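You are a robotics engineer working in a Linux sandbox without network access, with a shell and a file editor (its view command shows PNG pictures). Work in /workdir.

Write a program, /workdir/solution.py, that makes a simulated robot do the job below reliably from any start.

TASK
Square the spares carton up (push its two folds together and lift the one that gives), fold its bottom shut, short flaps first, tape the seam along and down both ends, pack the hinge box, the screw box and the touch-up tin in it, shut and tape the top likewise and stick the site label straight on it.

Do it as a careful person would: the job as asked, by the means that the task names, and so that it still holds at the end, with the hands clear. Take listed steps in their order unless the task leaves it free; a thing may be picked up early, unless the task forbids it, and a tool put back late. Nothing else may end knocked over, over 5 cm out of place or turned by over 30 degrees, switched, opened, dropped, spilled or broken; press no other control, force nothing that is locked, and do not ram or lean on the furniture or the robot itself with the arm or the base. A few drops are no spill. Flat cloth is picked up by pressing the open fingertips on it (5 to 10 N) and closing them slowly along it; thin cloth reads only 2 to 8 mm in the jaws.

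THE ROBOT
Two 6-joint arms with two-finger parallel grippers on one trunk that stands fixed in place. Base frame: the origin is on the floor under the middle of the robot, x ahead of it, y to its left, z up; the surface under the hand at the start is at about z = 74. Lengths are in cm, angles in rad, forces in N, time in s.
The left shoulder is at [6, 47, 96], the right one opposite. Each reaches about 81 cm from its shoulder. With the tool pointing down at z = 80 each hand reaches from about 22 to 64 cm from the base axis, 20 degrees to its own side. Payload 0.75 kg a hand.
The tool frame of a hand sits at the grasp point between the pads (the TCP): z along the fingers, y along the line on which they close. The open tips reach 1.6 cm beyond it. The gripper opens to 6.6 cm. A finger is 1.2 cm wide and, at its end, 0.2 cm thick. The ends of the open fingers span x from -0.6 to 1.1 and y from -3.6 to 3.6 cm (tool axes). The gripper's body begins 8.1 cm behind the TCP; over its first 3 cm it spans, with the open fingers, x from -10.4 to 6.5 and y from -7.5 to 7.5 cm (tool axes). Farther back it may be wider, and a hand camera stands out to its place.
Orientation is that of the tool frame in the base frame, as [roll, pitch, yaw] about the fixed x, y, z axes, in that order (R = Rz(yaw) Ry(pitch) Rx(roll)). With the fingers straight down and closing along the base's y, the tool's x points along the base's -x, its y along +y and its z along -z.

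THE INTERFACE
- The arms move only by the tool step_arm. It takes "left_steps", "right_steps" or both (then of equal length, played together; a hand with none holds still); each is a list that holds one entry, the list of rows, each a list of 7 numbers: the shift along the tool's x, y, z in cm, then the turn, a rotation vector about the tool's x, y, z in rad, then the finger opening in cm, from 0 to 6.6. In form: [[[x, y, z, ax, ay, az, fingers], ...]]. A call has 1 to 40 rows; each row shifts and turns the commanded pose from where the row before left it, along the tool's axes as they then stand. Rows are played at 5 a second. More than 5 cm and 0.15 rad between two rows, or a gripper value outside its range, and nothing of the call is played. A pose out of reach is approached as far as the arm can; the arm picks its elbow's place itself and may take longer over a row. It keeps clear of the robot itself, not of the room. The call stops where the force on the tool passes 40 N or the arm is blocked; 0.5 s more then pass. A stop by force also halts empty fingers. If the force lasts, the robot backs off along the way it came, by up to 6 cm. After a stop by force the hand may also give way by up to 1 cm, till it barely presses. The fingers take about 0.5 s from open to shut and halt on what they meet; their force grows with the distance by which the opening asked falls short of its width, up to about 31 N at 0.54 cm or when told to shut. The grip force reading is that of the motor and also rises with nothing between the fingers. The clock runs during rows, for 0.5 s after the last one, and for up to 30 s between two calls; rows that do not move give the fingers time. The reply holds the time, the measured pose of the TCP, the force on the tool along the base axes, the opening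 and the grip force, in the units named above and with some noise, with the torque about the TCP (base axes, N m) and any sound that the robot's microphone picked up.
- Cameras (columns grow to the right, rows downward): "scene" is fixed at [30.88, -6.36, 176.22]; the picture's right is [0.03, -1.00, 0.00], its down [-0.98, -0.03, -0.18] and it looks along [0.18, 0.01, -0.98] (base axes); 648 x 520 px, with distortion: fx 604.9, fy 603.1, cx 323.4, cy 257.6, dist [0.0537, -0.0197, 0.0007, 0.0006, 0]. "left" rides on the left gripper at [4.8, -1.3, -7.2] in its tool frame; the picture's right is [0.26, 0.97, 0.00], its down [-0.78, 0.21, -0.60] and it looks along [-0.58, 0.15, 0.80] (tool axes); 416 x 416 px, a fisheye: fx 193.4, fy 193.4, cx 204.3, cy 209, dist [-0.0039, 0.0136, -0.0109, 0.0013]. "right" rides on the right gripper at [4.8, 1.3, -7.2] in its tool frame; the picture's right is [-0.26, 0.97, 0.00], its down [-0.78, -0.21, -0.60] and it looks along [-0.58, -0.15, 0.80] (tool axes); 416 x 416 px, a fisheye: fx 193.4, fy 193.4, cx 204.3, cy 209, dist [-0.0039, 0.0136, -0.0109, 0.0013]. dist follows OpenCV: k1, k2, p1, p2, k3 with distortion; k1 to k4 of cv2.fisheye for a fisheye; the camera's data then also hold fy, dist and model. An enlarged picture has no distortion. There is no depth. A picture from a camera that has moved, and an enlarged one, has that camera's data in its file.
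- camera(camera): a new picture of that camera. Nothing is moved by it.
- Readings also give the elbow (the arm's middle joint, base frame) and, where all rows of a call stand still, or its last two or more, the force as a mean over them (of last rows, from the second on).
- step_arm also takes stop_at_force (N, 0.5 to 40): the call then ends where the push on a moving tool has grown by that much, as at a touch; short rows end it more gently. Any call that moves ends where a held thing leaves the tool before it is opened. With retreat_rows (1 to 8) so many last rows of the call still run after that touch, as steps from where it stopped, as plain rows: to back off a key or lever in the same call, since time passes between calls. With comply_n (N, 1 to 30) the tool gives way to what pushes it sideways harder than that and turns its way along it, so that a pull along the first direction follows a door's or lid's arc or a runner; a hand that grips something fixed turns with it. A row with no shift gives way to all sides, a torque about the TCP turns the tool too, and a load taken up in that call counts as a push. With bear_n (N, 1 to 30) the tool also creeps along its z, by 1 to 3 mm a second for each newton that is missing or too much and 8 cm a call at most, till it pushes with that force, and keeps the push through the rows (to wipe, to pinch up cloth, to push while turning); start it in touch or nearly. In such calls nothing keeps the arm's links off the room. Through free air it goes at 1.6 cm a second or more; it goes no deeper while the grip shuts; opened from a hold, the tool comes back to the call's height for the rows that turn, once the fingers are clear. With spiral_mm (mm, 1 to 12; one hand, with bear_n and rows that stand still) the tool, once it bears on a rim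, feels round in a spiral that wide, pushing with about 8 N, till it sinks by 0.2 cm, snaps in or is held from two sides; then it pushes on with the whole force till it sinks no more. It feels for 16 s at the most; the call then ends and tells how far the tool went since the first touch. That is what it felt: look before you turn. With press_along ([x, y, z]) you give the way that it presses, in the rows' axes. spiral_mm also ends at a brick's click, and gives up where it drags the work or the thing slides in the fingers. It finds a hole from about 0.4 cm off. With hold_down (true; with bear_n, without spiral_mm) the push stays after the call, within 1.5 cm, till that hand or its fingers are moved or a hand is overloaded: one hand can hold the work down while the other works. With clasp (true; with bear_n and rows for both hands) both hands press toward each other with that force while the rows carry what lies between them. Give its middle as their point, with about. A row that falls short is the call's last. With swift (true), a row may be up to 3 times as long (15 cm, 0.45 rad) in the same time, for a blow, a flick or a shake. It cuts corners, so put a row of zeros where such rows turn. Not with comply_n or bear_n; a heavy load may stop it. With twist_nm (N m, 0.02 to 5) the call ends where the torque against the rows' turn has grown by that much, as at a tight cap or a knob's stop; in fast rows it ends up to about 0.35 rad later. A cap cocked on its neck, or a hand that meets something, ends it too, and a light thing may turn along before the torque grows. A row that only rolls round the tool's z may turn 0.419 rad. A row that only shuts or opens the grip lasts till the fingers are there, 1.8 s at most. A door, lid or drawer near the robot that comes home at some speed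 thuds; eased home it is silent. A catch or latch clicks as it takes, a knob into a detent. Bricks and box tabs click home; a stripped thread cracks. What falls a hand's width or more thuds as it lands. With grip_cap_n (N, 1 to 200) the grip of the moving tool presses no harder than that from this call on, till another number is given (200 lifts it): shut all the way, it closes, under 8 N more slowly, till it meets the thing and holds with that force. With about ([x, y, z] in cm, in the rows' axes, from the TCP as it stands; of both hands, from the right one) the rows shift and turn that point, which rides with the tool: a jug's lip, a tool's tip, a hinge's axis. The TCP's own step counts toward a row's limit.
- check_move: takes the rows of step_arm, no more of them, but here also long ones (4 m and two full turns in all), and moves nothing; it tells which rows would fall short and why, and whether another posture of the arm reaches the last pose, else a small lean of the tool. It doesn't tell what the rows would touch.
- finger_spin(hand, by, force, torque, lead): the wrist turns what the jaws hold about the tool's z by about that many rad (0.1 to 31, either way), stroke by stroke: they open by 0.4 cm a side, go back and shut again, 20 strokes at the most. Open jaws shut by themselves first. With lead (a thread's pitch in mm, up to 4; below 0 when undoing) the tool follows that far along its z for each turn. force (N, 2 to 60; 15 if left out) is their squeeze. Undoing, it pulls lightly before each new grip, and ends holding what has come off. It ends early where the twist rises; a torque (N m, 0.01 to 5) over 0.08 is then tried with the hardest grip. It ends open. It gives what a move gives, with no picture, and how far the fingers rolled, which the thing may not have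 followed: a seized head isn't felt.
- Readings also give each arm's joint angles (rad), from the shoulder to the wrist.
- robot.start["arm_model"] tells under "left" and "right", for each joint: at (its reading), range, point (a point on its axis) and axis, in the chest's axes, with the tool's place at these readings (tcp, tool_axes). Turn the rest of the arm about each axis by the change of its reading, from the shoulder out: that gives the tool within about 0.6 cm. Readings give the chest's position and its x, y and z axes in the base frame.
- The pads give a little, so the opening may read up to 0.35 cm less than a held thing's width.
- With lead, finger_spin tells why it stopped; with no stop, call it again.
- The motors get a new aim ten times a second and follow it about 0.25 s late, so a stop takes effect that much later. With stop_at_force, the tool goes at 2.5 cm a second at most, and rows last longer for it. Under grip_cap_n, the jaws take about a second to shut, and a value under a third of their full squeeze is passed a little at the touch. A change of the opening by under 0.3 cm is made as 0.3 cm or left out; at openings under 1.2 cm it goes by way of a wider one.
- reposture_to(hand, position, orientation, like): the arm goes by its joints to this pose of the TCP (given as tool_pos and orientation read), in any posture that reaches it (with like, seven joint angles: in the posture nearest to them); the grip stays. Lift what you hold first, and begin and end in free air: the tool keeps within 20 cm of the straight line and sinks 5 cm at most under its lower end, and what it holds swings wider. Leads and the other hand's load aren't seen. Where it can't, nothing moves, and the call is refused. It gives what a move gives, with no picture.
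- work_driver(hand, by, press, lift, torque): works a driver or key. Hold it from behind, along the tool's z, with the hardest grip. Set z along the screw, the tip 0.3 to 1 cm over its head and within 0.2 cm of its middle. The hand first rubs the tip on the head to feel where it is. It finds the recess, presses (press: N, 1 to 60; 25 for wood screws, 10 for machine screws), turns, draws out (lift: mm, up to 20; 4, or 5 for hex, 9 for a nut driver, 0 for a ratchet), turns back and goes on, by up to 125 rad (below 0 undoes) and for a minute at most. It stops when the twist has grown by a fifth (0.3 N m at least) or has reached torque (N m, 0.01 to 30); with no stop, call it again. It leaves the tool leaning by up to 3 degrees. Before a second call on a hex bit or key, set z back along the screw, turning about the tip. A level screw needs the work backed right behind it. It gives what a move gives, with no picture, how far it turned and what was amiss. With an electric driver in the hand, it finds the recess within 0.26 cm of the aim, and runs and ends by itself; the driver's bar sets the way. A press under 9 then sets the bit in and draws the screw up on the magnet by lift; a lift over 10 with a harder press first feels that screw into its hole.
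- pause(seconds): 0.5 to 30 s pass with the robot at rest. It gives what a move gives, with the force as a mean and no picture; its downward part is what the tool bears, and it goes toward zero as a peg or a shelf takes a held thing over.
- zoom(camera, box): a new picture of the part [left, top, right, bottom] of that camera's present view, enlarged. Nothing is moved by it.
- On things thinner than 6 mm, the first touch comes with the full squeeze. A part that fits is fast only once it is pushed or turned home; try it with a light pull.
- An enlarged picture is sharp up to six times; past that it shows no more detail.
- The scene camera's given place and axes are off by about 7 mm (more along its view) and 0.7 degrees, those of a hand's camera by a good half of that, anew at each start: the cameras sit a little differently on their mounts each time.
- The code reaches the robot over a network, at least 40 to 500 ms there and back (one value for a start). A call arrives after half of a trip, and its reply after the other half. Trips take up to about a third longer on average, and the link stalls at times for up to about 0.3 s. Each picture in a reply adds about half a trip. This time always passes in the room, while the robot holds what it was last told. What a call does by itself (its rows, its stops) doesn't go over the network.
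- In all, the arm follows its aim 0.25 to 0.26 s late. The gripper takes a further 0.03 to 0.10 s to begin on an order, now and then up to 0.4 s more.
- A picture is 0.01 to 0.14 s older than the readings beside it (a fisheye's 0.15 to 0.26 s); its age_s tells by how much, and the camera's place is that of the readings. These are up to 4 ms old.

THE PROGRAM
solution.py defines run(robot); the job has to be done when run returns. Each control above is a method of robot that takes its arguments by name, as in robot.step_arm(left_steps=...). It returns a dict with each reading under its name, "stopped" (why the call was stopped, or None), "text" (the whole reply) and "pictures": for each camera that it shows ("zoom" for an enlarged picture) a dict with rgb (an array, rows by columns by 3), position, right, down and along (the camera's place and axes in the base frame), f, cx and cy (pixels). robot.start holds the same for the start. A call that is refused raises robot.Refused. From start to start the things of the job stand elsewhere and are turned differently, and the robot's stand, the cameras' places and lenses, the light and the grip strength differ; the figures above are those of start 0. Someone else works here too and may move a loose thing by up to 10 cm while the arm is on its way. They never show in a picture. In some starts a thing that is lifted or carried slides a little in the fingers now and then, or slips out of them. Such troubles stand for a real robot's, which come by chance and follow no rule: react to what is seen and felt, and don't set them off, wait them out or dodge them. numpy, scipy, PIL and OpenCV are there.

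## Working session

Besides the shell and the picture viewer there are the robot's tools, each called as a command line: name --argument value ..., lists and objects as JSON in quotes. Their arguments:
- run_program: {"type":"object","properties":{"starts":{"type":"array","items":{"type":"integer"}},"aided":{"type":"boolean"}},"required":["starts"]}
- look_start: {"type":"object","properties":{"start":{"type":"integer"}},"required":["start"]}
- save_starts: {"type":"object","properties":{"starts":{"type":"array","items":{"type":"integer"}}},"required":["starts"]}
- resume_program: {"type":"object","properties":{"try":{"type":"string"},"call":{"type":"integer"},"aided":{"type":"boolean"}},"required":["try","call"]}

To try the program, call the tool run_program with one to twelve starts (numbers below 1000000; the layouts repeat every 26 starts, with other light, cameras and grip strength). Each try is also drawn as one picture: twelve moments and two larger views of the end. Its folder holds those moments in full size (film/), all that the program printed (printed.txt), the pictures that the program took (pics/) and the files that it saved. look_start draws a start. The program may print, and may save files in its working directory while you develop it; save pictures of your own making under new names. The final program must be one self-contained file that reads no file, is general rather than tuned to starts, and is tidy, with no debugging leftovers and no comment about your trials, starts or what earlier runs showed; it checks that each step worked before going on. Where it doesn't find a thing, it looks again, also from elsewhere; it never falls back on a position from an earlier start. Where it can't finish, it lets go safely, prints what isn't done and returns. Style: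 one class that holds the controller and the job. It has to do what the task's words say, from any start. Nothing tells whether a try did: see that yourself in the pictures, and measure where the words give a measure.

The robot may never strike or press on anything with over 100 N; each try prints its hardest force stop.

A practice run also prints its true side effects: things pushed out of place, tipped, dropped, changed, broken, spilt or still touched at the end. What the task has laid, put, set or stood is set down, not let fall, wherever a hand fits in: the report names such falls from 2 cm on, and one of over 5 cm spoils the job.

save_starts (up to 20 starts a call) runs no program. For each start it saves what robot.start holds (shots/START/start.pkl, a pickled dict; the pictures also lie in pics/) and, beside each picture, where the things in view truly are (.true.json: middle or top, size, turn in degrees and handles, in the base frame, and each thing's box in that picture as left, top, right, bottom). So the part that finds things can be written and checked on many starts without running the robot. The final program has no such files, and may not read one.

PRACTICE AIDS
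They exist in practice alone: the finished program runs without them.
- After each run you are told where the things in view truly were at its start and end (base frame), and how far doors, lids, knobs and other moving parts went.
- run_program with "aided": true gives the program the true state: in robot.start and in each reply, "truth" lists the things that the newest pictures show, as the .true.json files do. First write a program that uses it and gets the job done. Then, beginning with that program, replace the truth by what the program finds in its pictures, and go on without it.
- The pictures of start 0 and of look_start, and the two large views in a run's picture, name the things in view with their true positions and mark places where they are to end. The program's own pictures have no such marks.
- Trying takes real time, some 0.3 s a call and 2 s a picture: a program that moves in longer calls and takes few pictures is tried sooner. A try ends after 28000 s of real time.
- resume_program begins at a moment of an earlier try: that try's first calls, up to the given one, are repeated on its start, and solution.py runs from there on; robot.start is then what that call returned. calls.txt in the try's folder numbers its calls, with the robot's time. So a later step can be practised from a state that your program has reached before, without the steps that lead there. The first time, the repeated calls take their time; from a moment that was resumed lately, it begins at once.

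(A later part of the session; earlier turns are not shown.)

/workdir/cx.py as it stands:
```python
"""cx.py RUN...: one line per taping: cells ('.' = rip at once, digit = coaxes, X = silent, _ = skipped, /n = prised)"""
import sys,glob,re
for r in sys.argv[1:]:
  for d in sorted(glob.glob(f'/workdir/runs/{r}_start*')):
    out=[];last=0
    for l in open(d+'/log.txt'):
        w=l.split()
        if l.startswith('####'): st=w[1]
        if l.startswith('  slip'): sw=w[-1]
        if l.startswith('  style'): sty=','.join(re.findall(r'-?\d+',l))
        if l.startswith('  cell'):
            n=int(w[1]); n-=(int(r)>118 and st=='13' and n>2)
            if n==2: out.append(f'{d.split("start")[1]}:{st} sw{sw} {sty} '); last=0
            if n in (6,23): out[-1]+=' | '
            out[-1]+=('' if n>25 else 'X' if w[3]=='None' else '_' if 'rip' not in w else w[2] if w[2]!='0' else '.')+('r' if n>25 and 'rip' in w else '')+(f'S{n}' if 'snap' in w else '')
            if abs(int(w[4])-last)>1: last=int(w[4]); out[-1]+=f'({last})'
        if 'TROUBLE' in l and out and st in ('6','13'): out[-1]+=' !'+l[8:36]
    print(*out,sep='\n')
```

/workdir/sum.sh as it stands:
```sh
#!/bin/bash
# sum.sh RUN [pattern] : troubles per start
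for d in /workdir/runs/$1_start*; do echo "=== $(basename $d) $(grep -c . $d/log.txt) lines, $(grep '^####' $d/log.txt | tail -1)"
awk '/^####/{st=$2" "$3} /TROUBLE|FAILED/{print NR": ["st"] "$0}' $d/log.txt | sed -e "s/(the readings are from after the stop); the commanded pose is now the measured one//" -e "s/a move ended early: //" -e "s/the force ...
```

run_program --starts '[154,155,156,157,158,159,160,161,162,163,164,165]' --aided true

```text
start 154: the program ran to its end; ended at 1255 s after 549 calls; force stops 0; side effects: none; picture: runs/121_start154/film.png
truly, at the start (base frame, cm): spares carton middle [45.5, -7.0, 74.2], turned -79.0 degrees; hinge box middle [51.6, 26.9, 75.8], turned 124.0 degrees; spares carton inside top [41.1, -7.9, 82.8], turned -79.0 degrees; screw box middle [42.2, 13.2, 75.9], turned -167.0 degrees; touch-up tin middle [37.6, 27.2, 76.0], turned -78.0 degrees; site label middle [64.6, 18.8, 81.5], turned -90.0 degrees; spares carton left bottom flap middle [36.0, -5.3, 74.9], turned to 0.0 degrees (shut 90.0, open 0.0); spares carton front bottom flap middle [36.3, -8.8, 74.2], turned to 0.0 degrees (shut 90.0, open 0.0); spares carton left wall middle [44.8, -3.5, 74.9], turned to 2.0 degrees (shut 90.0, open 0.0); spares carton back bottom flap middle [39.7, -25.5, 75.2], turned to 0.0 degrees (shut 90.0, open 0.0); spares carton left top flap middle [53.6, -1.8, 74.9], turned to 0.0 degrees (shut 90.0, open 0.0); spares carton back wall middle [48.9, -23.6, 75.2], turned to 178.0 degrees (shut 90.0, open 0.0); spares carton front top flap middle [54.7, -5.1, 74.2], turned to 0.0 degrees (shut 90.0, open 0.0); label feeder middle [67.2, 18.8, 77.7], turned -90.0 degrees
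truly, at the end (base frame, cm): spares carton middle [36.7, -18.7, 79.2], turned 146.0 degrees; site label middle [44.1, -8.1, 84.5], turned -126.0 degrees; spares carton front top flap middle [39.1, -15.1, 84.3], turned to 90.2 degrees (shut 90.0, open 0.0); spares carton left top flap middle [47.8, -15.7, 83.9], turned to 90.0 degrees (shut 90.0, open 0.0); spares carton left wall middle [51.5, -18.0, 79.2], turned to 88.2 degrees (shut 90.0, open 0.0); spares carton right top flap middle [34.8, -6.8, 83.9], turned to 90.0 degrees (shut 90.0, open 0.0); red tape gun middle [57.9, -47.1, 76.9], turned 8.0 degrees; spares carton back top flap middle [43.5, -7.5, 84.3], turned to 90.3 degrees (shut 90.0, open 0.0)
truly, parts that move: spares carton left bottom flap turns from 90 (shut) to 0 (open) degrees: 0 at the start, -18.6 to 138.1 on the way, 89.7 at the end; spares carton front bottom flap turns from 90 (shut) to 0 (open) degrees: 0 at the start, -4.1 to 90.3 on the way, 90 at the end; spares carton left wall turns from 90 (shut) to 0 (open) degrees: 2 at the start, 2 to 135 on the way, 88.2 at the end; spares carton back bottom flap turns from 90 (shut) to 0 (open) degrees: 0 at the start, -0.6 to 90.3 on the way, 90 at the end; spares carton left top flap turns from 90 (shut) to 0 (open) degrees: 0 at the start, 0 to 129.3 on the way, 90 at the end; spares carton back wall turns from 90 (shut) to 0 (open) degrees: 178 at the start, 45 to 178 on the way, 91.8 at the end; spares carton front top flap turns from 90 (shut) to 0 (open) degrees: 0 at the start, -3 to 90.3 on the way, 90.2 at the end; spares carton back top flap turns from 90 (shut) to 0 (open) degrees: 0 at the start, -1.4 to 90.3 on the way, 90.3 at the end
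The carton is packed, taped and labelled.

start 155: the program ran to its end; ended at 1513 s after 670 calls; force stops 0; side effects: none; picture: runs/121_start155/film.png
truly, at the start (base frame, cm): spares carton middle [51.8, -18.0, 74.2], turned -84.0 degrees; hinge box middle [47.4, 5.3, 75.8], turned -82.0 degrees; spares carton inside top [47.3, -18.5, 82.8], turned -84.0 degrees; screw box middle [37.8, 17.1, 75.9], turned 88.0 degrees; touch-up tin middle [39.1, 9.4, 76.0], turned 6.0 degrees; site label middle [57.4, 15.6, 81.5], turned -85.0 degrees; spares carton left bottom flap middle [42.5, -15.5, 74.9], turned to 0.0 degrees (shut 90.0, open 0.0); spares carton front bottom flap middle [42.4, -19.0, 74.2], turned to 0.0 degrees (shut 90.0, open 0.0); spares carton left wall middle [51.4, -14.5, 74.9], turned to 2.0 degrees (shut 90.0, open 0.0); spares carton back bottom flap middle [44.2, -35.9, 75.2], turned to 0.0 degrees (shut 90.0, open 0.0); spares carton left top flap middle [60.3, -13.6, 74.9], turned to 0.0 degrees (shut 90.0, open 0.0); spares carton back wall middle [53.6, -34.9, 75.2], turned to 178.0 degrees (shut 90.0, open 0.0); label feeder middle [60.0, 15.8, 77.7], turned -85.0 degrees; spares carton front top flap middle [61.1, -17.0, 74.2], turned to 0.0 degrees (shut 90.0, open 0.0)
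truly, at the end (base frame, cm): spares carton middle [36.0, -19.4, 79.2], turned 145.0 degrees; site label middle [43.7, -8.7, 84.5], turned -124.0 degrees; spares carton front top flap middle [38.5, -15.8, 84.3], turned to 89.9 degrees (shut 90.0, open 0.0); spares carton left top flap middle [47.1, -16.6, 83.9], turned to 90.0 degrees (shut 90.0, open 0.0); spares carton right top flap middle [34.3, -7.5, 83.9], turned to 90.0 degrees (shut 90.0, open 0.0); spares carton left wall middle [50.8, -18.9, 79.2], turned to 87.9 degrees (shut 90.0, open 0.0)
truly, parts that move: spares carton left bottom flap turns from 90 (shut) to 0 (open) degrees: 0 at the start, -17.1 to 139.2 on the way, 89.7 at the end; spares carton front bottom flap turns from 90 (shut) to 0 (open) degrees: 0 at the start, -3.8 to 90.3 on the way, 90 at the end; spares carton left wall turns from 90 (shut) to 0 (open) degrees: 2 at the start, 2 to 135 on the way, 87.9 at the end; spares carton back bottom flap turns from 90 (shut) to 0 (open) degrees: 0 at the start, -0.2 to 90.3 on the way, 90 at the end; spares carton left top flap turns from 90 (shut) to 0 (open) degrees: 0 at the start, 0 to 129.9 on the way, 90 at the end; spares carton back wall turns from 90 (shut) to 0 (open) degrees: 178 at the start, 45 to 178 on the way, 92.1 at the end; spares carton front top flap turns from 90 (shut) to 0 (open) degrees: 0 at the start, -2.5 to 90.3 on the way, 89.9 at the end; spares carton back top flap turns from 90 (shut) to 0 (open) degrees: 0 at the start, -0.7 to 90.3 on the way, 90.3 at the end
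The carton is packed, taped and labelled.

start 156: the program ran to its end; ended at 1170 s after 531 calls; force stops 0; side effects: none; picture: runs/121_start156/film.png
truly, at the start (base frame, cm): hinge box middle [45.9, 22.0, 75.8], turned -91.0 degrees; spares carton inside top [45.5, -11.5, 82.8], turned -90.0 degrees; screw box middle [46.3, 9.3, 75.9], turned -115.0 degrees; touch-up tin middle [33.6, 8.6, 76.0], turned -113.0 degrees; site label middle [60.5, 13.0, 81.5], turned -90.0 degrees; spares carton left bottom flap middle [41.0, -8.0, 74.9], turned to 0.0 degrees (shut 90.0, open 0.0); spares carton front bottom flap middle [40.6, -11.5, 74.2], turned to 0.0 degrees (shut 90.0, open 0.0); spares carton back bottom flap middle [40.6, -28.5, 75.2], turned to 0.0 degrees (shut 90.0, open 0.0); spares carton left wall middle [50.0, -8.0, 74.9], turned to 2.0 degrees (shut 90.0, open 0.0); label feeder middle [63.1, 13.0, 77.7], turned -90.0 degrees; spares carton back wall middle [50.0, -28.5, 75.2], turned to 178.0 degrees (shut 90.0, open 0.0); spares carton left top flap middle [59.0, -8.0, 74.9], turned to 0.0 degrees (shut 90.0, open 0.0); spares carton front top flap middle [59.4, -11.5, 74.2], turned to 0.0 degrees (shut 90.0, open 0.0); spares carton back top flap middle [59.4, -28.5, 75.2], turned to 0.0 degrees (shut 90.0, open 0.0)
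truly, at the end (base frame, cm): spares carton middle [35.7, -18.9, 79.2], turned 146.0 degrees; site label middle [42.8, -8.1, 84.5], turned -125.0 degrees; spares carton front top flap middle [38.1, -15.4, 84.3], turned to 90.1 degrees (shut 90.0, open 0.0); spares carton left top flap middle [46.7, -16.1, 83.9], turned to 90.0 degrees (shut 90.0, open 0.0); red tape gun middle [51.0, -52.8, 76.9], turned 5.0 degrees; spares carton left wall middle [50.4, -18.4, 79.2], turned to 88.0 degrees (shut 90.0, open 0.0); spares carton right top flap middle [33.8, -7.1, 83.9], turned to 90.0 degrees (shut 90.0, open 0.0)
truly, parts that move: spares carton left bottom flap turns from 90 (shut) to 0 (open) degrees: 0 at the start, -17.2 to 139.2 on the way, 89.7 at the end; spares carton front bottom flap turns from 90 (shut) to 0 (open) degrees: 0 at the start, -3.6 to 90.3 on the way, 90 at the end; spares carton back bottom flap turns from 90 (shut) to 0 (open) degrees: 0 at the start, -0.4 to 90.3 on the way, 90 at the end; spares carton left wall turns from 90 (shut) to 0 (open) degrees: 2 at the start, 2 to 135 on the way, 88 at the end; spares carton back wall turns from 90 (shut) to 0 (open) degrees: 178 at the start, 45 to 178 on the way, 92 at the end; spares carton left top flap turns from 90 (shut) to 0 (open) degrees: 0 at the start, 0 to 129.8 on the way, 90 at the end; spares carton front top flap turns from 90 (shut) to 0 (open) degrees: 0 at the start, -2.5 to 90.3 on the way, 90.1 at the end; spares carton back top flap turns from 90 (shut) to 0 (open) degrees: 0 at the start, -1.1 to 90.3 on the way, 90.3 at the end
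The carton is packed, taped and labelled.

start 157: the program ran to its end; ended at 1190 s after 530 calls; force stops 0; side effects: none; picture: runs/121_start157/film.png
truly, at the start (base frame, cm): hinge box middle [38.5, 15.8, 75.8], turned 174.0 degrees; spares carton inside top [40.5, -1.5, 82.8], turned -90.0 degrees; screw box middle [28.6, 33.2, 75.9], turned 3.0 degrees; touch-up tin middle [29.2, 24.1, 76.0], turned 175.0 degrees; site label middle [55.5, 23.0, 81.5], turned -90.0 degrees; spares carton left bottom flap middle [36.0, 2.0, 74.9], turned to 0.0 degrees (shut 90.0, open 0.0); spares carton front bottom flap middle [35.6, -1.5, 74.2], turned to 0.0 degrees (shut 90.0, open 0.0); spares carton left wall middle [45.0, 2.0, 74.9], turned to 2.0 degrees (shut 90.0, open 0.0); spares carton back bottom flap middle [35.6, -18.5, 75.2], turned to 0.0 degrees (shut 90.0, open 0.0); spares carton back wall middle [45.0, -18.5, 75.2], turned to 178.0 degrees (shut 90.0, open 0.0); spares carton left top flap middle [54.0, 2.0, 74.9], turned to 0.0 degrees (shut 90.0, open 0.0); spares carton front top flap middle [54.4, -1.5, 74.2], turned to 0.0 degrees (shut 90.0, open 0.0); spares carton back top flap middle [54.4, -18.5, 75.2], turned to 0.0 degrees (shut 90.0, open 0.0); label feeder middle [58.1, 23.0, 77.7], turned -90.0 degrees
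truly, at the end (base frame, cm): spares carton middle [36.5, -18.9, 79.2], turned 147.0 degrees; site label middle [43.9, -8.2, 84.5], turned -124.0 degrees; spares carton front top flap middle [38.8, -15.2, 84.3], turned to 90.1 degrees (shut 90.0, open 0.0); red tape gun middle [46.7, -43.5, 76.9], turned 14.0 degrees; spares carton left top flap middle [47.5, -15.8, 83.9], turned to 90.0 degrees (shut 90.0, open 0.0); spares carton right top flap middle [34.5, -7.1, 83.9], turned to 90.0 degrees (shut 90.0, open 0.0); spares carton left wall middle [51.2, -18.1, 79.2], turned to 88.2 degrees (shut 90.0, open 0.0)
truly, parts that move: spares carton left bottom flap turns from 90 (shut) to 0 (open) degrees: 0 at the start, -16.2 to 139.2 on the way, 89.7 at the end; spares carton front bottom flap turns from 90 (shut) to 0 (open) degrees: 0 at the start, -3.4 to 90.3 on the way, 90 at the end; spares carton left wall turns from 90 (shut) to 0 (open) degrees: 2 at the start, 2 to 135 on the way, 88.2 at the end; spares carton back bottom flap turns from 90 (shut) to 0 (open) degrees: 0 at the start, -0.5 to 90.3 on the way, 90 at the end; spares carton back wall turns from 90 (shut) to 0 (open) degrees: 178 at the start, 45 to 178 on the way, 91.8 at the end; spares carton left top flap turns from 90 (shut) to 0 (open) degrees: 0 at the start, 0 to 129.8 on the way, 90 at the end; spares carton front top flap turns from 90 (shut) to 0 (open) degrees: 0 at the start, -1.6 to 90.3 on the way, 90.1 at the end; spares carton back top flap turns from 90 (shut) to 0 (open) degrees: 0 at the start, -0.9 to 90.3 on the way, 90.3 at the end
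The carton is packed, taped and labelled.

start 158: the program ran to its end; ended at 1116 s after 527 calls; force stops 0; side effects: none; picture: runs/121_start158/film.png
truly, at the start (base frame, cm): spares carton middle [35.9, -10.1, 74.2], turned -82.0 degrees; hinge box middle [44.5, 35.7, 75.8], turned 156.0 degrees; spares carton inside top [31.5, -10.7, 82.8], turned -82.0 degrees; screw box middle [32.9, 20.2, 75.9], turned -94.0 degrees; touch-up tin middle [55.7, 9.8, 76.0], turned 86.0 degrees; site label middle [53.5, 21.7, 81.5], turned -96.0 degrees; spares carton left wall middle [35.5, -6.6, 74.9], turned to 2.0 degrees (shut 90.0, open 0.0); spares carton left bottom flap middle [26.6, -7.8, 74.9], turned to 0.0 degrees (shut 90.0, open 0.0); spares carton front bottom flap middle [26.6, -11.4, 74.2], turned to 0.0 degrees (shut 90.0, open 0.0); spares carton back wall middle [38.2, -27.0, 75.2], turned to 178.0 degrees (shut 90.0, open 0.0); spares carton left top flap middle [44.4, -5.5, 74.9], turned to 0.0 degrees (shut 90.0, open 0.0); spares carton back bottom flap middle [28.9, -28.2, 75.2], turned to 0.0 degrees (shut 90.0, open 0.0); spares carton front top flap middle [45.2, -8.9, 74.2], turned to 0.0 degrees (shut 90.0, open 0.0); spares carton back top flap middle [47.5, -25.7, 75.2], turned to 0.0 degrees (shut 90.0, open 0.0); label feeder middle [56.1, 21.4, 77.7], turned -96.0 degrees; red tape gun middle [45.8, -47.9, 76.9], turned 27.0 degrees
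truly, at the end (base frame, cm): spares carton middle [35.4, -18.8, 79.2], turned 143.0 degrees; site label middle [43.0, -8.4, 84.5], turned -126.0 degrees; spares carton front top flap middle [38.0, -15.3, 84.3], turned to 90.1 degrees (shut 90.0, open 0.0); red tape gun middle [46.7, -47.8, 76.9], turned 27.0 degrees; spares carton left top flap middle [46.6, -16.5, 83.9], turned to 90.0 degrees (shut 90.0, open 0.0); spares carton left wall middle [50.1, -19.0, 79.2], turned to 88.0 degrees (shut 90.0, open 0.0); spares carton right top flap middle [34.2, -6.8, 83.9], turned to 90.0 degrees (shut 90.0, open 0.0); spares carton back top flap middle [42.8, -8.0, 84.3], turned to 90.3 degrees (shut 90.0, open 0.0)
truly, parts that move: spares carton left wall turns from 90 (shut) to 0 (open) degrees: 2 at the start, 2 to 135 on the way, 88 at the end; spares carton left bottom flap turns from 90 (shut) to 0 (open) degrees: 0 at the start, -17.4 to 136.6 on the way, 89.7 at the end; spares carton front bottom flap turns from 90 (shut) to 0 (open) degrees: 0 at the start, -4.3 to 90.3 on the way, 90 at the end; spares carton back wall turns from 90 (shut) to 0 (open) degrees: 178 at the start, 45 to 178 on the way, 92 at the end; spares carton left top flap turns from 90 (shut) to 0 (open) degrees: 0 at the start, 0 to 129.8 on the way, 90 at the end; spares carton back bottom flap turns from 90 (shut) to 0 (open) degrees: 0 at the start, -0.2 to 90.3 on the way, 90 at the end; spares carton front top flap turns from 90 (shut) to 0 (open) degrees: 0 at the start, -3.2 to 90.3 on the way, 90.1 at the end; spares carton back top flap turns from 90 (shut) to 0 (open) degrees: 0 at the start, -1 to 90.3 on the way, 90.3 at the end
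The carton is packed, taped and labelled.

start 159: the program ran to its end; ended at 1087 s after 515 calls; force stops 0; side effects: none; picture: runs/121_start159/film.png
truly, at the start (base frame, cm): spares carton middle [42.2, -6.6, 74.2], turned -102.0 degrees; hinge box middle [42.3, 26.4, 75.8], turned -65.0 degrees; spares carton inside top [37.9, -5.7, 82.8], turned -102.0 degrees; screw box middle [38.9, 41.5, 75.9], turned 171.0 degrees; touch-up tin middle [30.3, 20.3, 76.0], turned 22.0 degrees; site label middle [56.5, 17.7, 81.5], turned -104.0 degrees; spares carton front bottom flap middle [33.1, -4.7, 74.2], turned to 0.0 degrees (shut 90.0, open 0.0); spares carton left bottom flap middle [34.2, -1.3, 74.9], turned to 0.0 degrees (shut 90.0, open 0.0); spares carton back bottom flap middle [29.6, -21.3, 75.2], turned to 0.0 degrees (shut 90.0, open 0.0); spares carton left wall middle [43.0, -3.2, 74.9], turned to 2.0 degrees (shut 90.0, open 0.0); spares carton back wall middle [38.7, -23.2, 75.2], turned to 178.0 degrees (shut 90.0, open 0.0); label feeder middle [59.1, 17.0, 77.7], turned -104.0 degrees; spares carton left top flap middle [51.8, -5.0, 74.9], turned to 0.0 degrees (shut 90.0, open 0.0); spares carton front top flap middle [51.4, -8.5, 74.2], turned to 0.0 degrees (shut 90.0, open 0.0); spares carton back top flap middle [47.9, -25.2, 75.2], turned to 0.0 degrees (shut 90.0, open 0.0)
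truly, at the end (base frame, cm): spares carton middle [36.0, -17.5, 79.2], turned 142.0 degrees; site label middle [44.3, -7.4, 84.5], turned -128.0 degrees; red tape gun middle [46.9, -48.1, 76.9], turned -11.0 degrees; spares carton front top flap middle [38.7, -14.1, 84.3], turned to 90.1 degrees (shut 90.0, open 0.0); spares carton left top flap middle [47.2, -15.5, 83.9], turned to 90.0 degrees (shut 90.0, open 0.0); spares carton left wall middle [50.7, -18.0, 79.2], turned to 87.9 degrees (shut 90.0, open 0.0)
truly, parts that move: spares carton front bottom flap turns from 90 (shut) to 0 (open) degrees: 0 at the start, -3 to 90.3 on the way, 90 at the end; spares carton left bottom flap turns from 90 (shut) to 0 (open) degrees: 0 at the start, -18.8 to 138 on the way, 89.7 at the end; spares carton back bottom flap turns from 90 (shut) to 0 (open) degrees: 0 at the start, -0.4 to 90.3 on the way, 90 at the end; spares carton left wall turns from 90 (shut) to 0 (open) degrees: 2 at the start, 2 to 135 on the way, 87.9 at the end; spares carton back wall turns from 90 (shut) to 0 (open) degrees: 178 at the start, 45 to 178 on the way, 92.1 at the end; spares carton left top flap turns from 90 (shut) to 0 (open) degrees: 0 at the start, 0 to 129.2 on the way, 90 at the end; spares carton front top flap turns from 90 (shut) to 0 (open) degrees: 0 at the start, -1.7 to 90.3 on the way, 90.1 at the end; spares carton back top flap turns from 90 (shut) to 0 (open) degrees: 0 at the start, -1.3 to 90.3 on the way, 90.3 at the end
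The carton is packed, taped and labelled.

start 160: the program ran to its end; ended at 1192 s after 560 calls; force stops 0; side effects: none; picture: runs/121_start160/film.png
truly, at the start (base frame, cm): spares carton middle [43.7, -11.3, 74.2], turned -75.0 degrees; hinge box middle [44.7, 18.5, 75.8], turned -83.0 degrees; spares carton inside top [39.4, -12.5, 82.8], turned -75.0 degrees; screw box middle [32.5, 13.8, 75.9], turned -46.0 degrees; touch-up tin middle [32.6, 22.9, 76.0], turned 87.0 degrees; site label middle [58.8, 15.2, 81.5], turned -97.0 degrees; spares carton front bottom flap middle [34.6, -13.8, 74.2], turned to 0.0 degrees (shut 90.0, open 0.0); spares carton left bottom flap middle [34.1, -10.3, 74.9], turned to 0.0 degrees (shut 90.0, open 0.0); spares carton left wall middle [42.7, -7.9, 74.9], turned to 2.0 degrees (shut 90.0, open 0.0); spares carton back bottom flap middle [39.1, -30.1, 75.2], turned to 0.0 degrees (shut 90.0, open 0.0); spares carton back wall middle [48.2, -27.7, 75.2], turned to 178.0 degrees (shut 90.0, open 0.0); spares carton left top flap middle [51.4, -5.5, 74.9], turned to 0.0 degrees (shut 90.0, open 0.0); spares carton front top flap middle [52.7, -8.8, 74.2], turned to 0.0 degrees (shut 90.0, open 0.0); spares carton back top flap middle [57.2, -25.2, 75.2], turned to 0.0 degrees (shut 90.0, open 0.0); label feeder middle [61.4, 14.9, 77.7], turned -97.0 degrees; red tape gun middle [57.5, -47.0, 76.9], turned 7.0 degrees
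truly, at the end (base frame, cm): spares carton middle [36.3, -19.0, 79.2], turned 147.0 degrees; site label middle [43.8, -7.9, 84.5], turned -122.0 degrees; spares carton front top flap middle [38.7, -15.4, 84.3], turned to 90.1 degrees (shut 90.0, open 0.0); spares carton left top flap middle [47.3, -16.0, 83.9], turned to 90.0 degrees (shut 90.0, open 0.0); spares carton right top flap middle [34.3, -7.2, 83.9], turned to 90.0 degrees (shut 90.0, open 0.0); spares carton left wall middle [51.0, -18.2, 79.2], turned to 87.9 degrees (shut 90.0, open 0.0); spares carton back top flap middle [42.9, -7.8, 84.3], turned to 90.3 degrees (shut 90.0, open 0.0); red tape gun middle [57.8, -46.6, 76.9], turned 6.0 degrees
truly, parts that move: spares carton front bottom flap turns from 90 (shut) to 0 (open) degrees: 0 at the start, -3 to 90.3 on the way, 90 at the end; spares carton left bottom flap turns from 90 (shut) to 0 (open) degrees: 0 at the start, -17.8 to 138 on the way, 89.7 at the end; spares carton left wall turns from 90 (shut) to 0 (open) degrees: 2 at the start, 2 to 135 on the way, 87.9 at the end; spares carton back bottom flap turns from 90 (shut) to 0 (open) degrees: 0 at the start, -0.2 to 90.3 on the way, 90 at the end; spares carton back wall turns from 90 (shut) to 0 (open) degrees: 178 at the start, 45 to 178 on the way, 92.1 at the end; spares carton left top flap turns from 90 (shut) to 0 (open) degrees: 0 at the start, -0.2 to 129.8 on the way, 90 at the end; spares carton front top flap turns from 90 (shut) to 0 (open) degrees: 0 at the start, -2.6 to 90.3 on the way, 90.1 at the end; spares carton back top flap turns from 90 (shut) to 0 (open) degrees: 0 at the start, -2.2 to 90.3 on the way, 90.3 at the end
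The carton is packed, taped and labelled.

start 161: the program ran to its end; ended at 1178 s after 556 calls; force stops 0; side effects: none; picture: runs/121_start161/film.png
truly, at the start (base frame, cm): spares carton middle [37.1, -19.2, 74.2], turned -88.0 degrees; hinge box middle [44.0, 6.6, 75.8], turned -87.0 degrees; spares carton inside top [32.7, -19.3, 82.8], turned -88.0 degrees; screw box middle [33.9, 4.1, 75.9], turned -132.0 degrees; touch-up tin middle [36.5, 21.0, 76.0], turned 161.0 degrees; site label middle [52.0, 13.2, 81.5], turned -87.0 degrees; spares carton back wall middle [37.7, -36.1, 75.2], turned to 178.0 degrees (shut 90.0, open 0.0); spares carton back top flap middle [47.1, -35.8, 75.2], turned to 0.0 degrees (shut 90.0, open 0.0); spares carton back bottom flap middle [28.3, -36.5, 75.2], turned to 0.0 degrees (shut 90.0, open 0.0); spares carton left wall middle [37.0, -15.7, 74.9], turned to 2.0 degrees (shut 90.0, open 0.0); spares carton front top flap middle [46.5, -18.9, 74.2], turned to 0.0 degrees (shut 90.0, open 0.0); spares carton left top flap middle [46.0, -15.4, 74.9], turned to 0.0 degrees (shut 90.0, open 0.0); spares carton front bottom flap middle [27.7, -19.5, 74.2], turned to 0.0 degrees (shut 90.0, open 0.0); spares carton left bottom flap middle [28.0, -16.0, 74.9], turned to 0.0 degrees (shut 90.0, open 0.0); label feeder middle [54.6, 13.3, 77.7], turned -87.0 degrees; red tape gun middle [52.1, -57.2, 76.9], turned 18.0 degrees
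truly, at the end (base frame, cm): spares carton middle [32.3, -21.2, 79.2], turned 140.0 degrees; site label middle [40.6, -11.5, 84.5], turned -131.0 degrees; spares carton front top flap middle [35.1, -17.9, 84.3], turned to 90.1 degrees (shut 90.0, open 0.0); spares carton left top flap middle [43.6, -19.5, 83.9], turned to 90.0 degrees (shut 90.0, open 0.0); spares carton left wall middle [47.0, -22.2, 79.2], turned to 87.9 degrees (shut 90.0, open 0.0); spares carton back top flap middle [40.2, -10.8, 84.3], turned to 90.3 degrees (shut 90.0, open 0.0); spares carton right top flap middle [31.7, -9.1, 83.9], turned to 90.0 degrees (shut 90.0, open 0.0); red tape gun middle [53.0, -56.5, 76.9], turned 19.0 degrees
truly, parts that move: spares carton back wall turns from 90 (shut) to 0 (open) degrees: 178 at the start, 45 to 178 on the way, 92.1 at the end; spares carton back top flap turns from 90 (shut) to 0 (open) degrees: 0 at the start, -1.1 to 90.3 on the way, 90.3 at the end; spares carton back bottom flap turns from 90 (shut) to 0 (open) degrees: 0 at the start, -0.9 to 90.3 on the way, 90 at the end; spares carton left wall turns from 90 (shut) to 0 (open) degrees: 2 at the start, 2 to 135 on the way, 87.9 at the end; spares carton front top flap turns from 90 (shut) to 0 (open) degrees: 0 at the start, -2.1 to 90.3 on the way, 90.1 at the end; spares carton left top flap turns from 90 (shut) to 0 (open) degrees: 0 at the start, 0 to 129.7 on the way, 90 at the end; spares carton front bottom flap turns from 90 (shut) to 0 (open) degrees: 0 at the start, -3.1 to 90.3 on the way, 90 at the end; spares carton left bottom flap turns from 90 (shut) to 0 (open) degrees: 0 at the start, -13.7 to 137.2 on the way, 89.7 at the end
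The carton is packed, taped and labelled.

start 162: the program ran to its end; ended at 1292 s after 554 calls; force stops 0; side effects: none; picture: runs/121_start162/film.png
truly, at the start (base frame, cm): spares carton middle [39.3, -18.7, 74.2], turned -63.0 degrees; hinge box middle [47.1, 8.5, 75.8], turned 71.0 degrees; spares carton inside top [35.3, -20.7, 82.8], turned -63.0 degrees; screw box middle [38.0, 4.7, 75.9], turned 178.0 degrees; touch-up tin middle [33.2, 17.1, 76.0], turned 60.0 degrees; site label middle [60.2, 9.5, 81.5], turned -90.0 degrees; spares carton left wall middle [37.7, -15.6, 74.9], turned to 2.0 degrees (shut 90.0, open 0.0); spares carton left bottom flap middle [29.7, -19.7, 74.9], turned to 0.0 degrees (shut 90.0, open 0.0); spares carton front bottom flap middle [30.9, -23.0, 74.2], turned to 0.0 degrees (shut 90.0, open 0.0); spares carton left top flap middle [45.7, -11.5, 74.9], turned to 0.0 degrees (shut 90.0, open 0.0); spares carton front top flap middle [47.6, -14.5, 74.2], turned to 0.0 degrees (shut 90.0, open 0.0); spares carton back wall middle [47.0, -33.8, 75.2], turned to 178.0 degrees (shut 90.0, open 0.0); spares carton back bottom flap middle [38.6, -38.1, 75.2], turned to 0.0 degrees (shut 90.0, open 0.0); spares carton back top flap middle [55.3, -29.6, 75.2], turned to 0.0 degrees (shut 90.0, open 0.0); label feeder middle [62.8, 9.6, 77.7], turned -90.0 degrees
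truly, at the end (base frame, cm): spares carton middle [36.0, -19.2, 79.2], turned 146.0 degrees; site label middle [43.3, -8.3, 84.5], turned -124.0 degrees; red tape gun middle [43.5, -60.4, 76.9], turned 5.0 degrees
truly, parts that move: spares carton left wall turns from 90 (shut) to 0 (open) degrees: 2 at the start, 2 to 135 on the way, 87.9 at the end; spares carton left bottom flap turns from 90 (shut) to 0 (open) degrees: 0 at the start, -18.4 to 138.7 on the way, 89.7 at the end; spares carton front bottom flap turns from 90 (shut) to 0 (open) degrees: 0 at the start, -2.6 to 90.3 on the way, 90 at the end; spares carton left top flap turns from 90 (shut) to 0 (open) degrees: 0 at the start, 0 to 129.8 on the way, 90 at the end; spares carton front top flap turns from 90 (shut) to 0 (open) degrees: 0 at the start, -1.7 to 90.3 on the way, 90.1 at the end; spares carton back wall turns from 90 (shut) to 0 (open) degrees: 178 at the start, 45 to 178 on the way, 92.1 at the end; spares carton back bottom flap turns from 90 (shut) to 0 (open) degrees: 0 at the start, -0.5 to 90.3 on the way, 90 at the end; spares carton back top flap turns from 90 (shut) to 0 (open) degrees: 0 at the start, -1.2 to 90.3 on the way, 90.3 at the end
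The carton is packed, taped and labelled.

start 163: the program ran to its end; ended at 1141 s after 522 calls; force stops 0; side effects: none; picture: runs/121_start163/film.png
truly, at the start (base frame, cm): spares carton middle [47.9, -14.1, 74.2], turned -99.0 degrees; hinge box middle [43.2, 15.8, 75.8], turned 116.0 degrees; spares carton inside top [43.5, -13.4, 82.8], turned -99.0 degrees; screw box middle [29.9, 6.6, 75.9], turned -31.0 degrees; touch-up tin middle [31.5, 23.5, 76.0], turned -74.0 degrees; site label middle [55.5, 13.0, 81.5], turned -90.0 degrees; label feeder middle [58.1, 13.0, 77.7], turned -90.0 degrees; spares carton front bottom flap middle [38.7, -12.6, 74.2], turned to 0.0 degrees (shut 90.0, open 0.0); spares carton left bottom flap middle [39.6, -9.2, 74.9], turned to 0.0 degrees (shut 90.0, open 0.0); spares carton back bottom flap middle [35.9, -29.3, 75.2], turned to 0.0 degrees (shut 90.0, open 0.0); spares carton left wall middle [48.5, -10.6, 74.9], turned to 2.0 degrees (shut 90.0, open 0.0); spares carton back wall middle [45.2, -30.8, 75.2], turned to 178.0 degrees (shut 90.0, open 0.0); spares carton left top flap middle [57.4, -12.0, 74.9], turned to 0.0 degrees (shut 90.0, open 0.0); spares carton front top flap middle [57.2, -15.6, 74.2], turned to 0.0 degrees (shut 90.0, open 0.0); spares carton back top flap middle [54.5, -32.3, 75.2], turned to 0.0 degrees (shut 90.0, open 0.0)
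truly, at the end (base frame, cm): spares carton middle [37.1, -18.7, 79.2], turned 147.0 degrees; site label middle [44.3, -8.1, 84.5], turned -124.0 degrees; spares carton front top flap middle [39.5, -15.1, 84.3], turned to 90.1 degrees (shut 90.0, open 0.0); red tape gun middle [46.2, -52.8, 76.9], turned 5.0 degrees; spares carton left top flap middle [48.1, -15.8, 83.9], turned to 90.0 degrees (shut 90.0, open 0.0); spares carton right top flap middle [35.1, -6.9, 83.9], turned to 90.0 degrees (shut 90.0, open 0.0); spares carton left wall middle [51.8, -18.0, 79.2], turned to 88.0 degrees (shut 90.0, open 0.0); spares carton back top flap middle [43.8, -7.5, 84.3], turned to 90.3 degrees (shut 90.0, open 0.0)
truly, parts that move: spares carton front bottom flap turns from 90 (shut) to 0 (open) degrees: 0 at the start, -1.6 to 90.3 on the way, 90 at the end; spares carton left bottom flap turns from 90 (shut) to 0 (open) degrees: 0 at the start, -16.4 to 139.1 on the way, 89.7 at the end; spares carton back bottom flap turns from 90 (shut) to 0 (open) degrees: 0 at the start, -0.2 to 90.3 on the way, 90 at the end; spares carton left wall turns from 90 (shut) to 0 (open) degrees: 2 at the start, 2 to 135 on the way, 88 at the end; spares carton back wall turns from 90 (shut) to 0 (open) degrees: 178 at the start, 45 to 178 on the way, 92 at the end; spares carton left top flap turns from 90 (shut) to 0 (open) degrees: 0 at the start, 0 to 129.7 on the way, 90 at the end; spares carton front top flap turns from 90 (shut) to 0 (open) degrees: 0 at the start, -2.5 to 90.3 on the way, 90.1 at the end; spares carton back top flap turns from 90 (shut) to 0 (open) degrees: 0 at the start, -1.1 to 90.3 on the way, 90.3 at the end
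The carton is packed, taped and labelled.

start 164: the program ran to its end; ended at 1212 s after 521 calls; force stops 0; side effects: none; picture: runs/121_start164/film.png
truly, at the start (base frame, cm): spares carton middle [44.9, -9.4, 74.2], turned -70.0 degrees; hinge box middle [46.7, 29.8, 75.8], turned -106.0 degrees; spares carton inside top [40.7, -10.9, 82.8], turned -70.0 degrees; screw box middle [32.3, 16.5, 75.9], turned 173.0 degrees; touch-up tin middle [29.8, 31.0, 76.0], turned -164.0 degrees; site label middle [53.5, 14.7, 81.5], turned -91.0 degrees; spares carton left bottom flap middle [35.2, -9.1, 74.9], turned to 0.0 degrees (shut 90.0, open 0.0); spares carton front bottom flap middle [36.0, -12.5, 74.2], turned to 0.0 degrees (shut 90.0, open 0.0); spares carton left wall middle [43.7, -6.1, 74.9], turned to 2.0 degrees (shut 90.0, open 0.0); spares carton back bottom flap middle [41.7, -28.5, 75.2], turned to 0.0 degrees (shut 90.0, open 0.0); label feeder middle [56.1, 14.7, 77.7], turned -91.0 degrees; spares carton left top flap middle [52.2, -3.0, 74.9], turned to 0.0 degrees (shut 90.0, open 0.0); spares carton back wall middle [50.6, -25.4, 75.2], turned to 178.0 degrees (shut 90.0, open 0.0); spares carton front top flap middle [53.7, -6.2, 74.2], turned to 0.0 degrees (shut 90.0, open 0.0); spares carton back top flap middle [59.4, -22.2, 75.2], turned to 0.0 degrees (shut 90.0, open 0.0)
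truly, at the end (base frame, cm): spares carton middle [37.6, -18.6, 79.2], turned 148.0 degrees; site label middle [44.4, -7.5, 84.5], turned -123.0 degrees; red tape gun middle [45.8, -49.2, 76.9], turned 6.0 degrees; spares carton front top flap middle [39.9, -14.9, 84.3], turned to 90.1 degrees (shut 90.0, open 0.0); spares carton left top flap middle [48.5, -15.4, 83.9], turned to 90.0 degrees (shut 90.0, open 0.0); spares carton right top flap middle [35.3, -6.8, 83.9], turned to 90.0 degrees (shut 90.0, open 0.0); spares carton left wall middle [52.2, -17.6, 79.2], turned to 87.8 degrees (shut 90.0, open 0.0)
truly, parts that move: spares carton left bottom flap turns from 90 (shut) to 0 (open) degrees: 0 at the start, -16 to 137.3 on the way, 89.7 at the end; spares carton front bottom flap turns from 90 (shut) to 0 (open) degrees: 0 at the start, -3.6 to 90.3 on the way, 90 at the end; spares carton left wall turns from 90 (shut) to 0 (open) degrees: 2 at the start, 2 to 135 on the way, 87.8 at the end; spares carton back bottom flap turns from 90 (shut) to 0 (open) degrees: 0 at the start, -0.8 to 90.3 on the way, 90 at the end; spares carton left top flap turns from 90 (shut) to 0 (open) degrees: 0 at the start, -0.4 to 129.8 on the way, 90 at the end; spares carton back wall turns from 90 (shut) to 0 (open) degrees: 178 at the start, 45 to 178 on the way, 92.2 at the end; spares carton front top flap turns from 90 (shut) to 0 (open) degrees: 0 at the start, -1.9 to 90.3 on the way, 90.1 at the end; spares carton back top flap turns from 90 (shut) to 0 (open) degrees: 0 at the start, -0.8 to 90.3 on the way, 90.3 at the end
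The carton is packed, taped and labelled.

start 165: the program ran to its end; ended at 1283 s after 606 calls; force stops 0; side effects: none; picture: runs/121_start165/film.png
truly, at the start (base frame, cm): spares carton middle [43.4, -3.6, 74.2], turned -106.0 degrees; hinge box middle [36.6, 25.3, 75.8], turned -12.0 degrees; spares carton inside top [39.2, -2.4, 82.8], turned -106.0 degrees; screw box middle [42.5, 33.8, 75.9], turned 91.0 degrees; touch-up tin middle [32.5, 34.3, 76.0], turned -15.0 degrees; site label middle [50.5, 23.0, 81.5], turned -90.0 degrees; spares carton left bottom flap middle [35.8, 2.3, 74.9], turned to 0.0 degrees (shut 90.0, open 0.0); spares carton front bottom flap middle [34.4, -1.0, 74.2], turned to 0.0 degrees (shut 90.0, open 0.0); spares carton left wall middle [44.4, -0.2, 74.9], turned to 2.0 degrees (shut 90.0, open 0.0); spares carton back bottom flap middle [29.8, -17.3, 75.2], turned to 0.0 degrees (shut 90.0, open 0.0); spares carton back wall middle [38.8, -19.9, 75.2], turned to 178.0 degrees (shut 90.0, open 0.0); spares carton left top flap middle [53.1, -2.7, 74.9], turned to 0.0 degrees (shut 90.0, open 0.0); spares carton front top flap middle [52.5, -6.1, 74.2], turned to 0.0 degrees (shut 90.0, open 0.0); spares carton back top flap middle [47.8, -22.5, 75.2], turned to 0.0 degrees (shut 90.0, open 0.0); label feeder middle [53.1, 23.0, 77.7], turned -90.0 degrees; carton leaflet middle [74.9, -10.0, 87.3], turned -90.0 degrees
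truly, at the end (base frame, cm): spares carton middle [34.6, -19.8, 79.2], turned 141.0 degrees; site label middle [43.2, -9.7, 84.5], turned -131.0 degrees; red tape gun middle [42.1, -43.5, 76.9], turned 10.0 degrees; spares carton front top flap middle [37.3, -16.5, 84.3], turned to 89.9 degrees (shut 90.0, open 0.0); spares carton left top flap middle [45.9, -18.0, 83.9], turned to 90.0 degrees (shut 90.0, open 0.0); spares carton left wall middle [49.3, -20.6, 79.2], turned to 87.9 degrees (shut 90.0, open 0.0); spares carton right top flap middle [33.8, -7.8, 83.9], turned to 90.0 degrees (shut 90.0, open 0.0); spares carton back top flap middle [42.4, -9.3, 84.3], turned to 90.3 degrees (shut 90.0, open 0.0); label feeder middle [53.1, 23.0, 77.7], turned -90.0 degrees
truly, parts that move: spares carton left bottom flap turns from 90 (shut) to 0 (open) degrees: 0 at the start, -15.8 to 137.1 on the way, 89.7 at the end; spares carton front bottom flap turns from 90 (shut) to 0 (open) degrees: 0 at the start, -2.7 to 90.3 on the way, 90 at the end; spares carton left wall turns from 90 (shut) to 0 (open) degrees: 2 at the start, 2 to 135 on the way, 87.9 at the end; spares carton back bottom flap turns from 90 (shut) to 0 (open) degrees: 0 at the start, -0.6 to 90.3 on the way, 90 at the end; spares carton back wall turns from 90 (shut) to 0 (open) degrees: 178 at the start, 45 to 178 on the way, 92.1 at the end; spares carton left top flap turns from 90 (shut) to 0 (open) degrees: 0 at the start, 0 to 129.8 on the way, 90 at the end; spares carton front top flap turns from 90 (shut) to 0 (open) degrees: 0 at the start, -2.6 to 90.3 on the way, 89.9 at the end; spares carton back top flap turns from 90 (shut) to 0 (open) degrees: 0 at the start, -0.9 to 90.3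 on the way, 90.3 at the end
The carton is packed, taped and labelled.
```

```bash
cd /workdir; ./sum.sh 121; python3 cx.py 121; python3 pk.py 121
```

```text
=== 121_start154 608 lines, #### 16 put_gun_back t=1253 cpu=49 mem=217
356: [10 pack_screw]  stopped in row 6 left hand: the held thing left the tool; the commanded pose is now the measured one [pack, 1967, pick, 1773]
=== 121_start155 773 lines, #### 16 put_gun_back t=1512 cpu=52 mem=219
69: [2 make_room]  stopped in row 5 left hand: the held thing left the tool; the commanded pose is now the measured one [make_room, 1733, pick, 1773]
231: [6 shut]  the gun has swung too far in the jaws [tape, 2042, tape_script, 2421, tape_script, 2011]
601: [13 shut]  out of reach [tape, 2044, lay_tape, 2424, lay_tape, 2032]
605: [13 shut]  out of reach [let_go, 2152, relax, 1202]
614: [13 shut]  reposture_to was refused: it found no way there; nothing moved [let_go, 2168, lay_gun_down, 2004, travel, 1295, reposture, 1213, call, 2257, call, 1084]
=== 121_start156 594 lines, #### 16 put_gun_back t=1169 cpu=48 mem=218
=== 121_start157 591 lines, #### 16 put_gun_back t=1189 cpu=46 mem=219
=== 121_start158 587 lines, #### 16 put_gun_back t=1115 cpu=48 mem=219
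=== 121_start159 573 lines, #### 16 put_gun_back t=1087 cpu=45 mem=219
315: [9 pack_hinge]   find hinge box FAILED share [0.   0.25] [36.  31.2  1. ] true [42.5 23.9 -1. ]
320: [9 pack_hinge]   find hinge box FAILED share [0.38 0.31] [42.1 24.5 -0.4] true [42.5 23.9 -1. ]
=== 121_start160 628 lines, #### 16 put_gun_back t=1192 cpu=43 mem=218
209: [6 shut]  the tape does not take [tape, 2046]
=== 121_start161 611 lines, #### 16 put_gun_back t=1178 cpu=58 mem=219
=== 121_start162 630 lines, #### 16 put_gun_back t=1291 cpu=45 mem=219
53: [2 make_room]  stopped in row 3 left hand: the held thing left the tool; the commanded pose is now the measured one [make_room, 1733, park, 1799, put, 1782]
407: [11 pack_tin]  stopped in row 6 left hand: the held thing left the tool; the commanded pose is now the measured one [pack, 1967, pick, 1773]
=== 121_start163 584 lines, #### 16 put_gun_back t=1141 cpu=47 mem=219
=== 121_start164 579 lines, #### 16 put_gun_back t=1211 cpu=46 mem=218
=== 121_start165 703 lines, #### 16 put_gun_back t=1283 cpu=57 mem=219
534: [13 shut]  out of reach [tape, 2044, lay_tape, 2424, lay_tape, 2032]
538: [13 shut]  out of reach [let_go, 2152, relax, 1202]
154:6 sw9.6 0,6,0,165,4 ... | .........1... | ...S27(4)
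154:13 sw8.6 0,21,12,165,4 ..2(6) | .(0)........... | .(3)_(8).(11)S26
155:6 sw4.9 0,6,0,165,0 .... | X.3......... | ...S27(2)
155:13 sw6.0 0,21,12,165,4 ... | ............ | ..(3) !a move ended early: out of r !a move ended early: out of r !reposture_to was refused: it
155:13 sw1.7 0,24,12,165,0 ... | ............ | ..(4).(8)S26(10)
156:6 sw1.6 0,6,0,165,0 ... | ......3..... | ...S26
156:13 sw1.6 0,24,12,165,0 ... | ............ | ..1(3)S26
157:6 sw1.1 0,6,0,165,0 .... | X........1.. | ...S27
157:13 sw1.8 0,24,12,165,4 ... | ............ | .1(2).S26
158:6 sw1.3 0,6,0,165,0 ... | ............ | ..1S27(2)
158:13 sw2.8 0,24,12,165,0 ... | ............ | .(2)_.(7)S26
159:6 sw0.1 0,6,0,165,0 ... | ............ | ..1S26
159:13 sw0.6 0,24,12,150,0 ... | ............ | ..1S26
160:6 sw10.2 0,6,0,165,0 X !the tape does not take [('ta
160:6 sw-0.4 0,6,0,165,0 ... | .........1.1 | ...S27
160:13 sw0.1 0,24,12,165,4 ... | ............ | .1.S26
161:6 sw-0.6 0,6,0,150,0 ... | ............ | ..1S27
161:13 sw1.9 0,24,12,165,0 ... | ............ | .1(4).S26(6)
162:6 sw0.1 0,6,0,165,0 ... | ........1.11. | ...S27
162:13 sw6.3 0,21,12,165,4 ... | ............ | ...S26(2)
163:6 sw-0.5 0,6,0,165,0 ... | .........1.1 | ...S27
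163:13 sw1.3 0,24,12,160,0 ... | ............ | .1.S26
164:6 sw8.4 0,6,0,165,0 3.. | .....3...... | ...S27
164:13 sw1.3 0,24,12,150,0 ... | ............ | ...S26
165:6 sw6.5 0,6,0,165,0 ... | .....3..11... | ..1S27(3)
165:13 sw4.2 0,21,12,165,0 ... | ............ | . !a move ended early: out of r !a move ended early: out of r
165:13 sw4.1 0,24,12,165,0 ... | ............ | ._(4).(8)S26(11)
```

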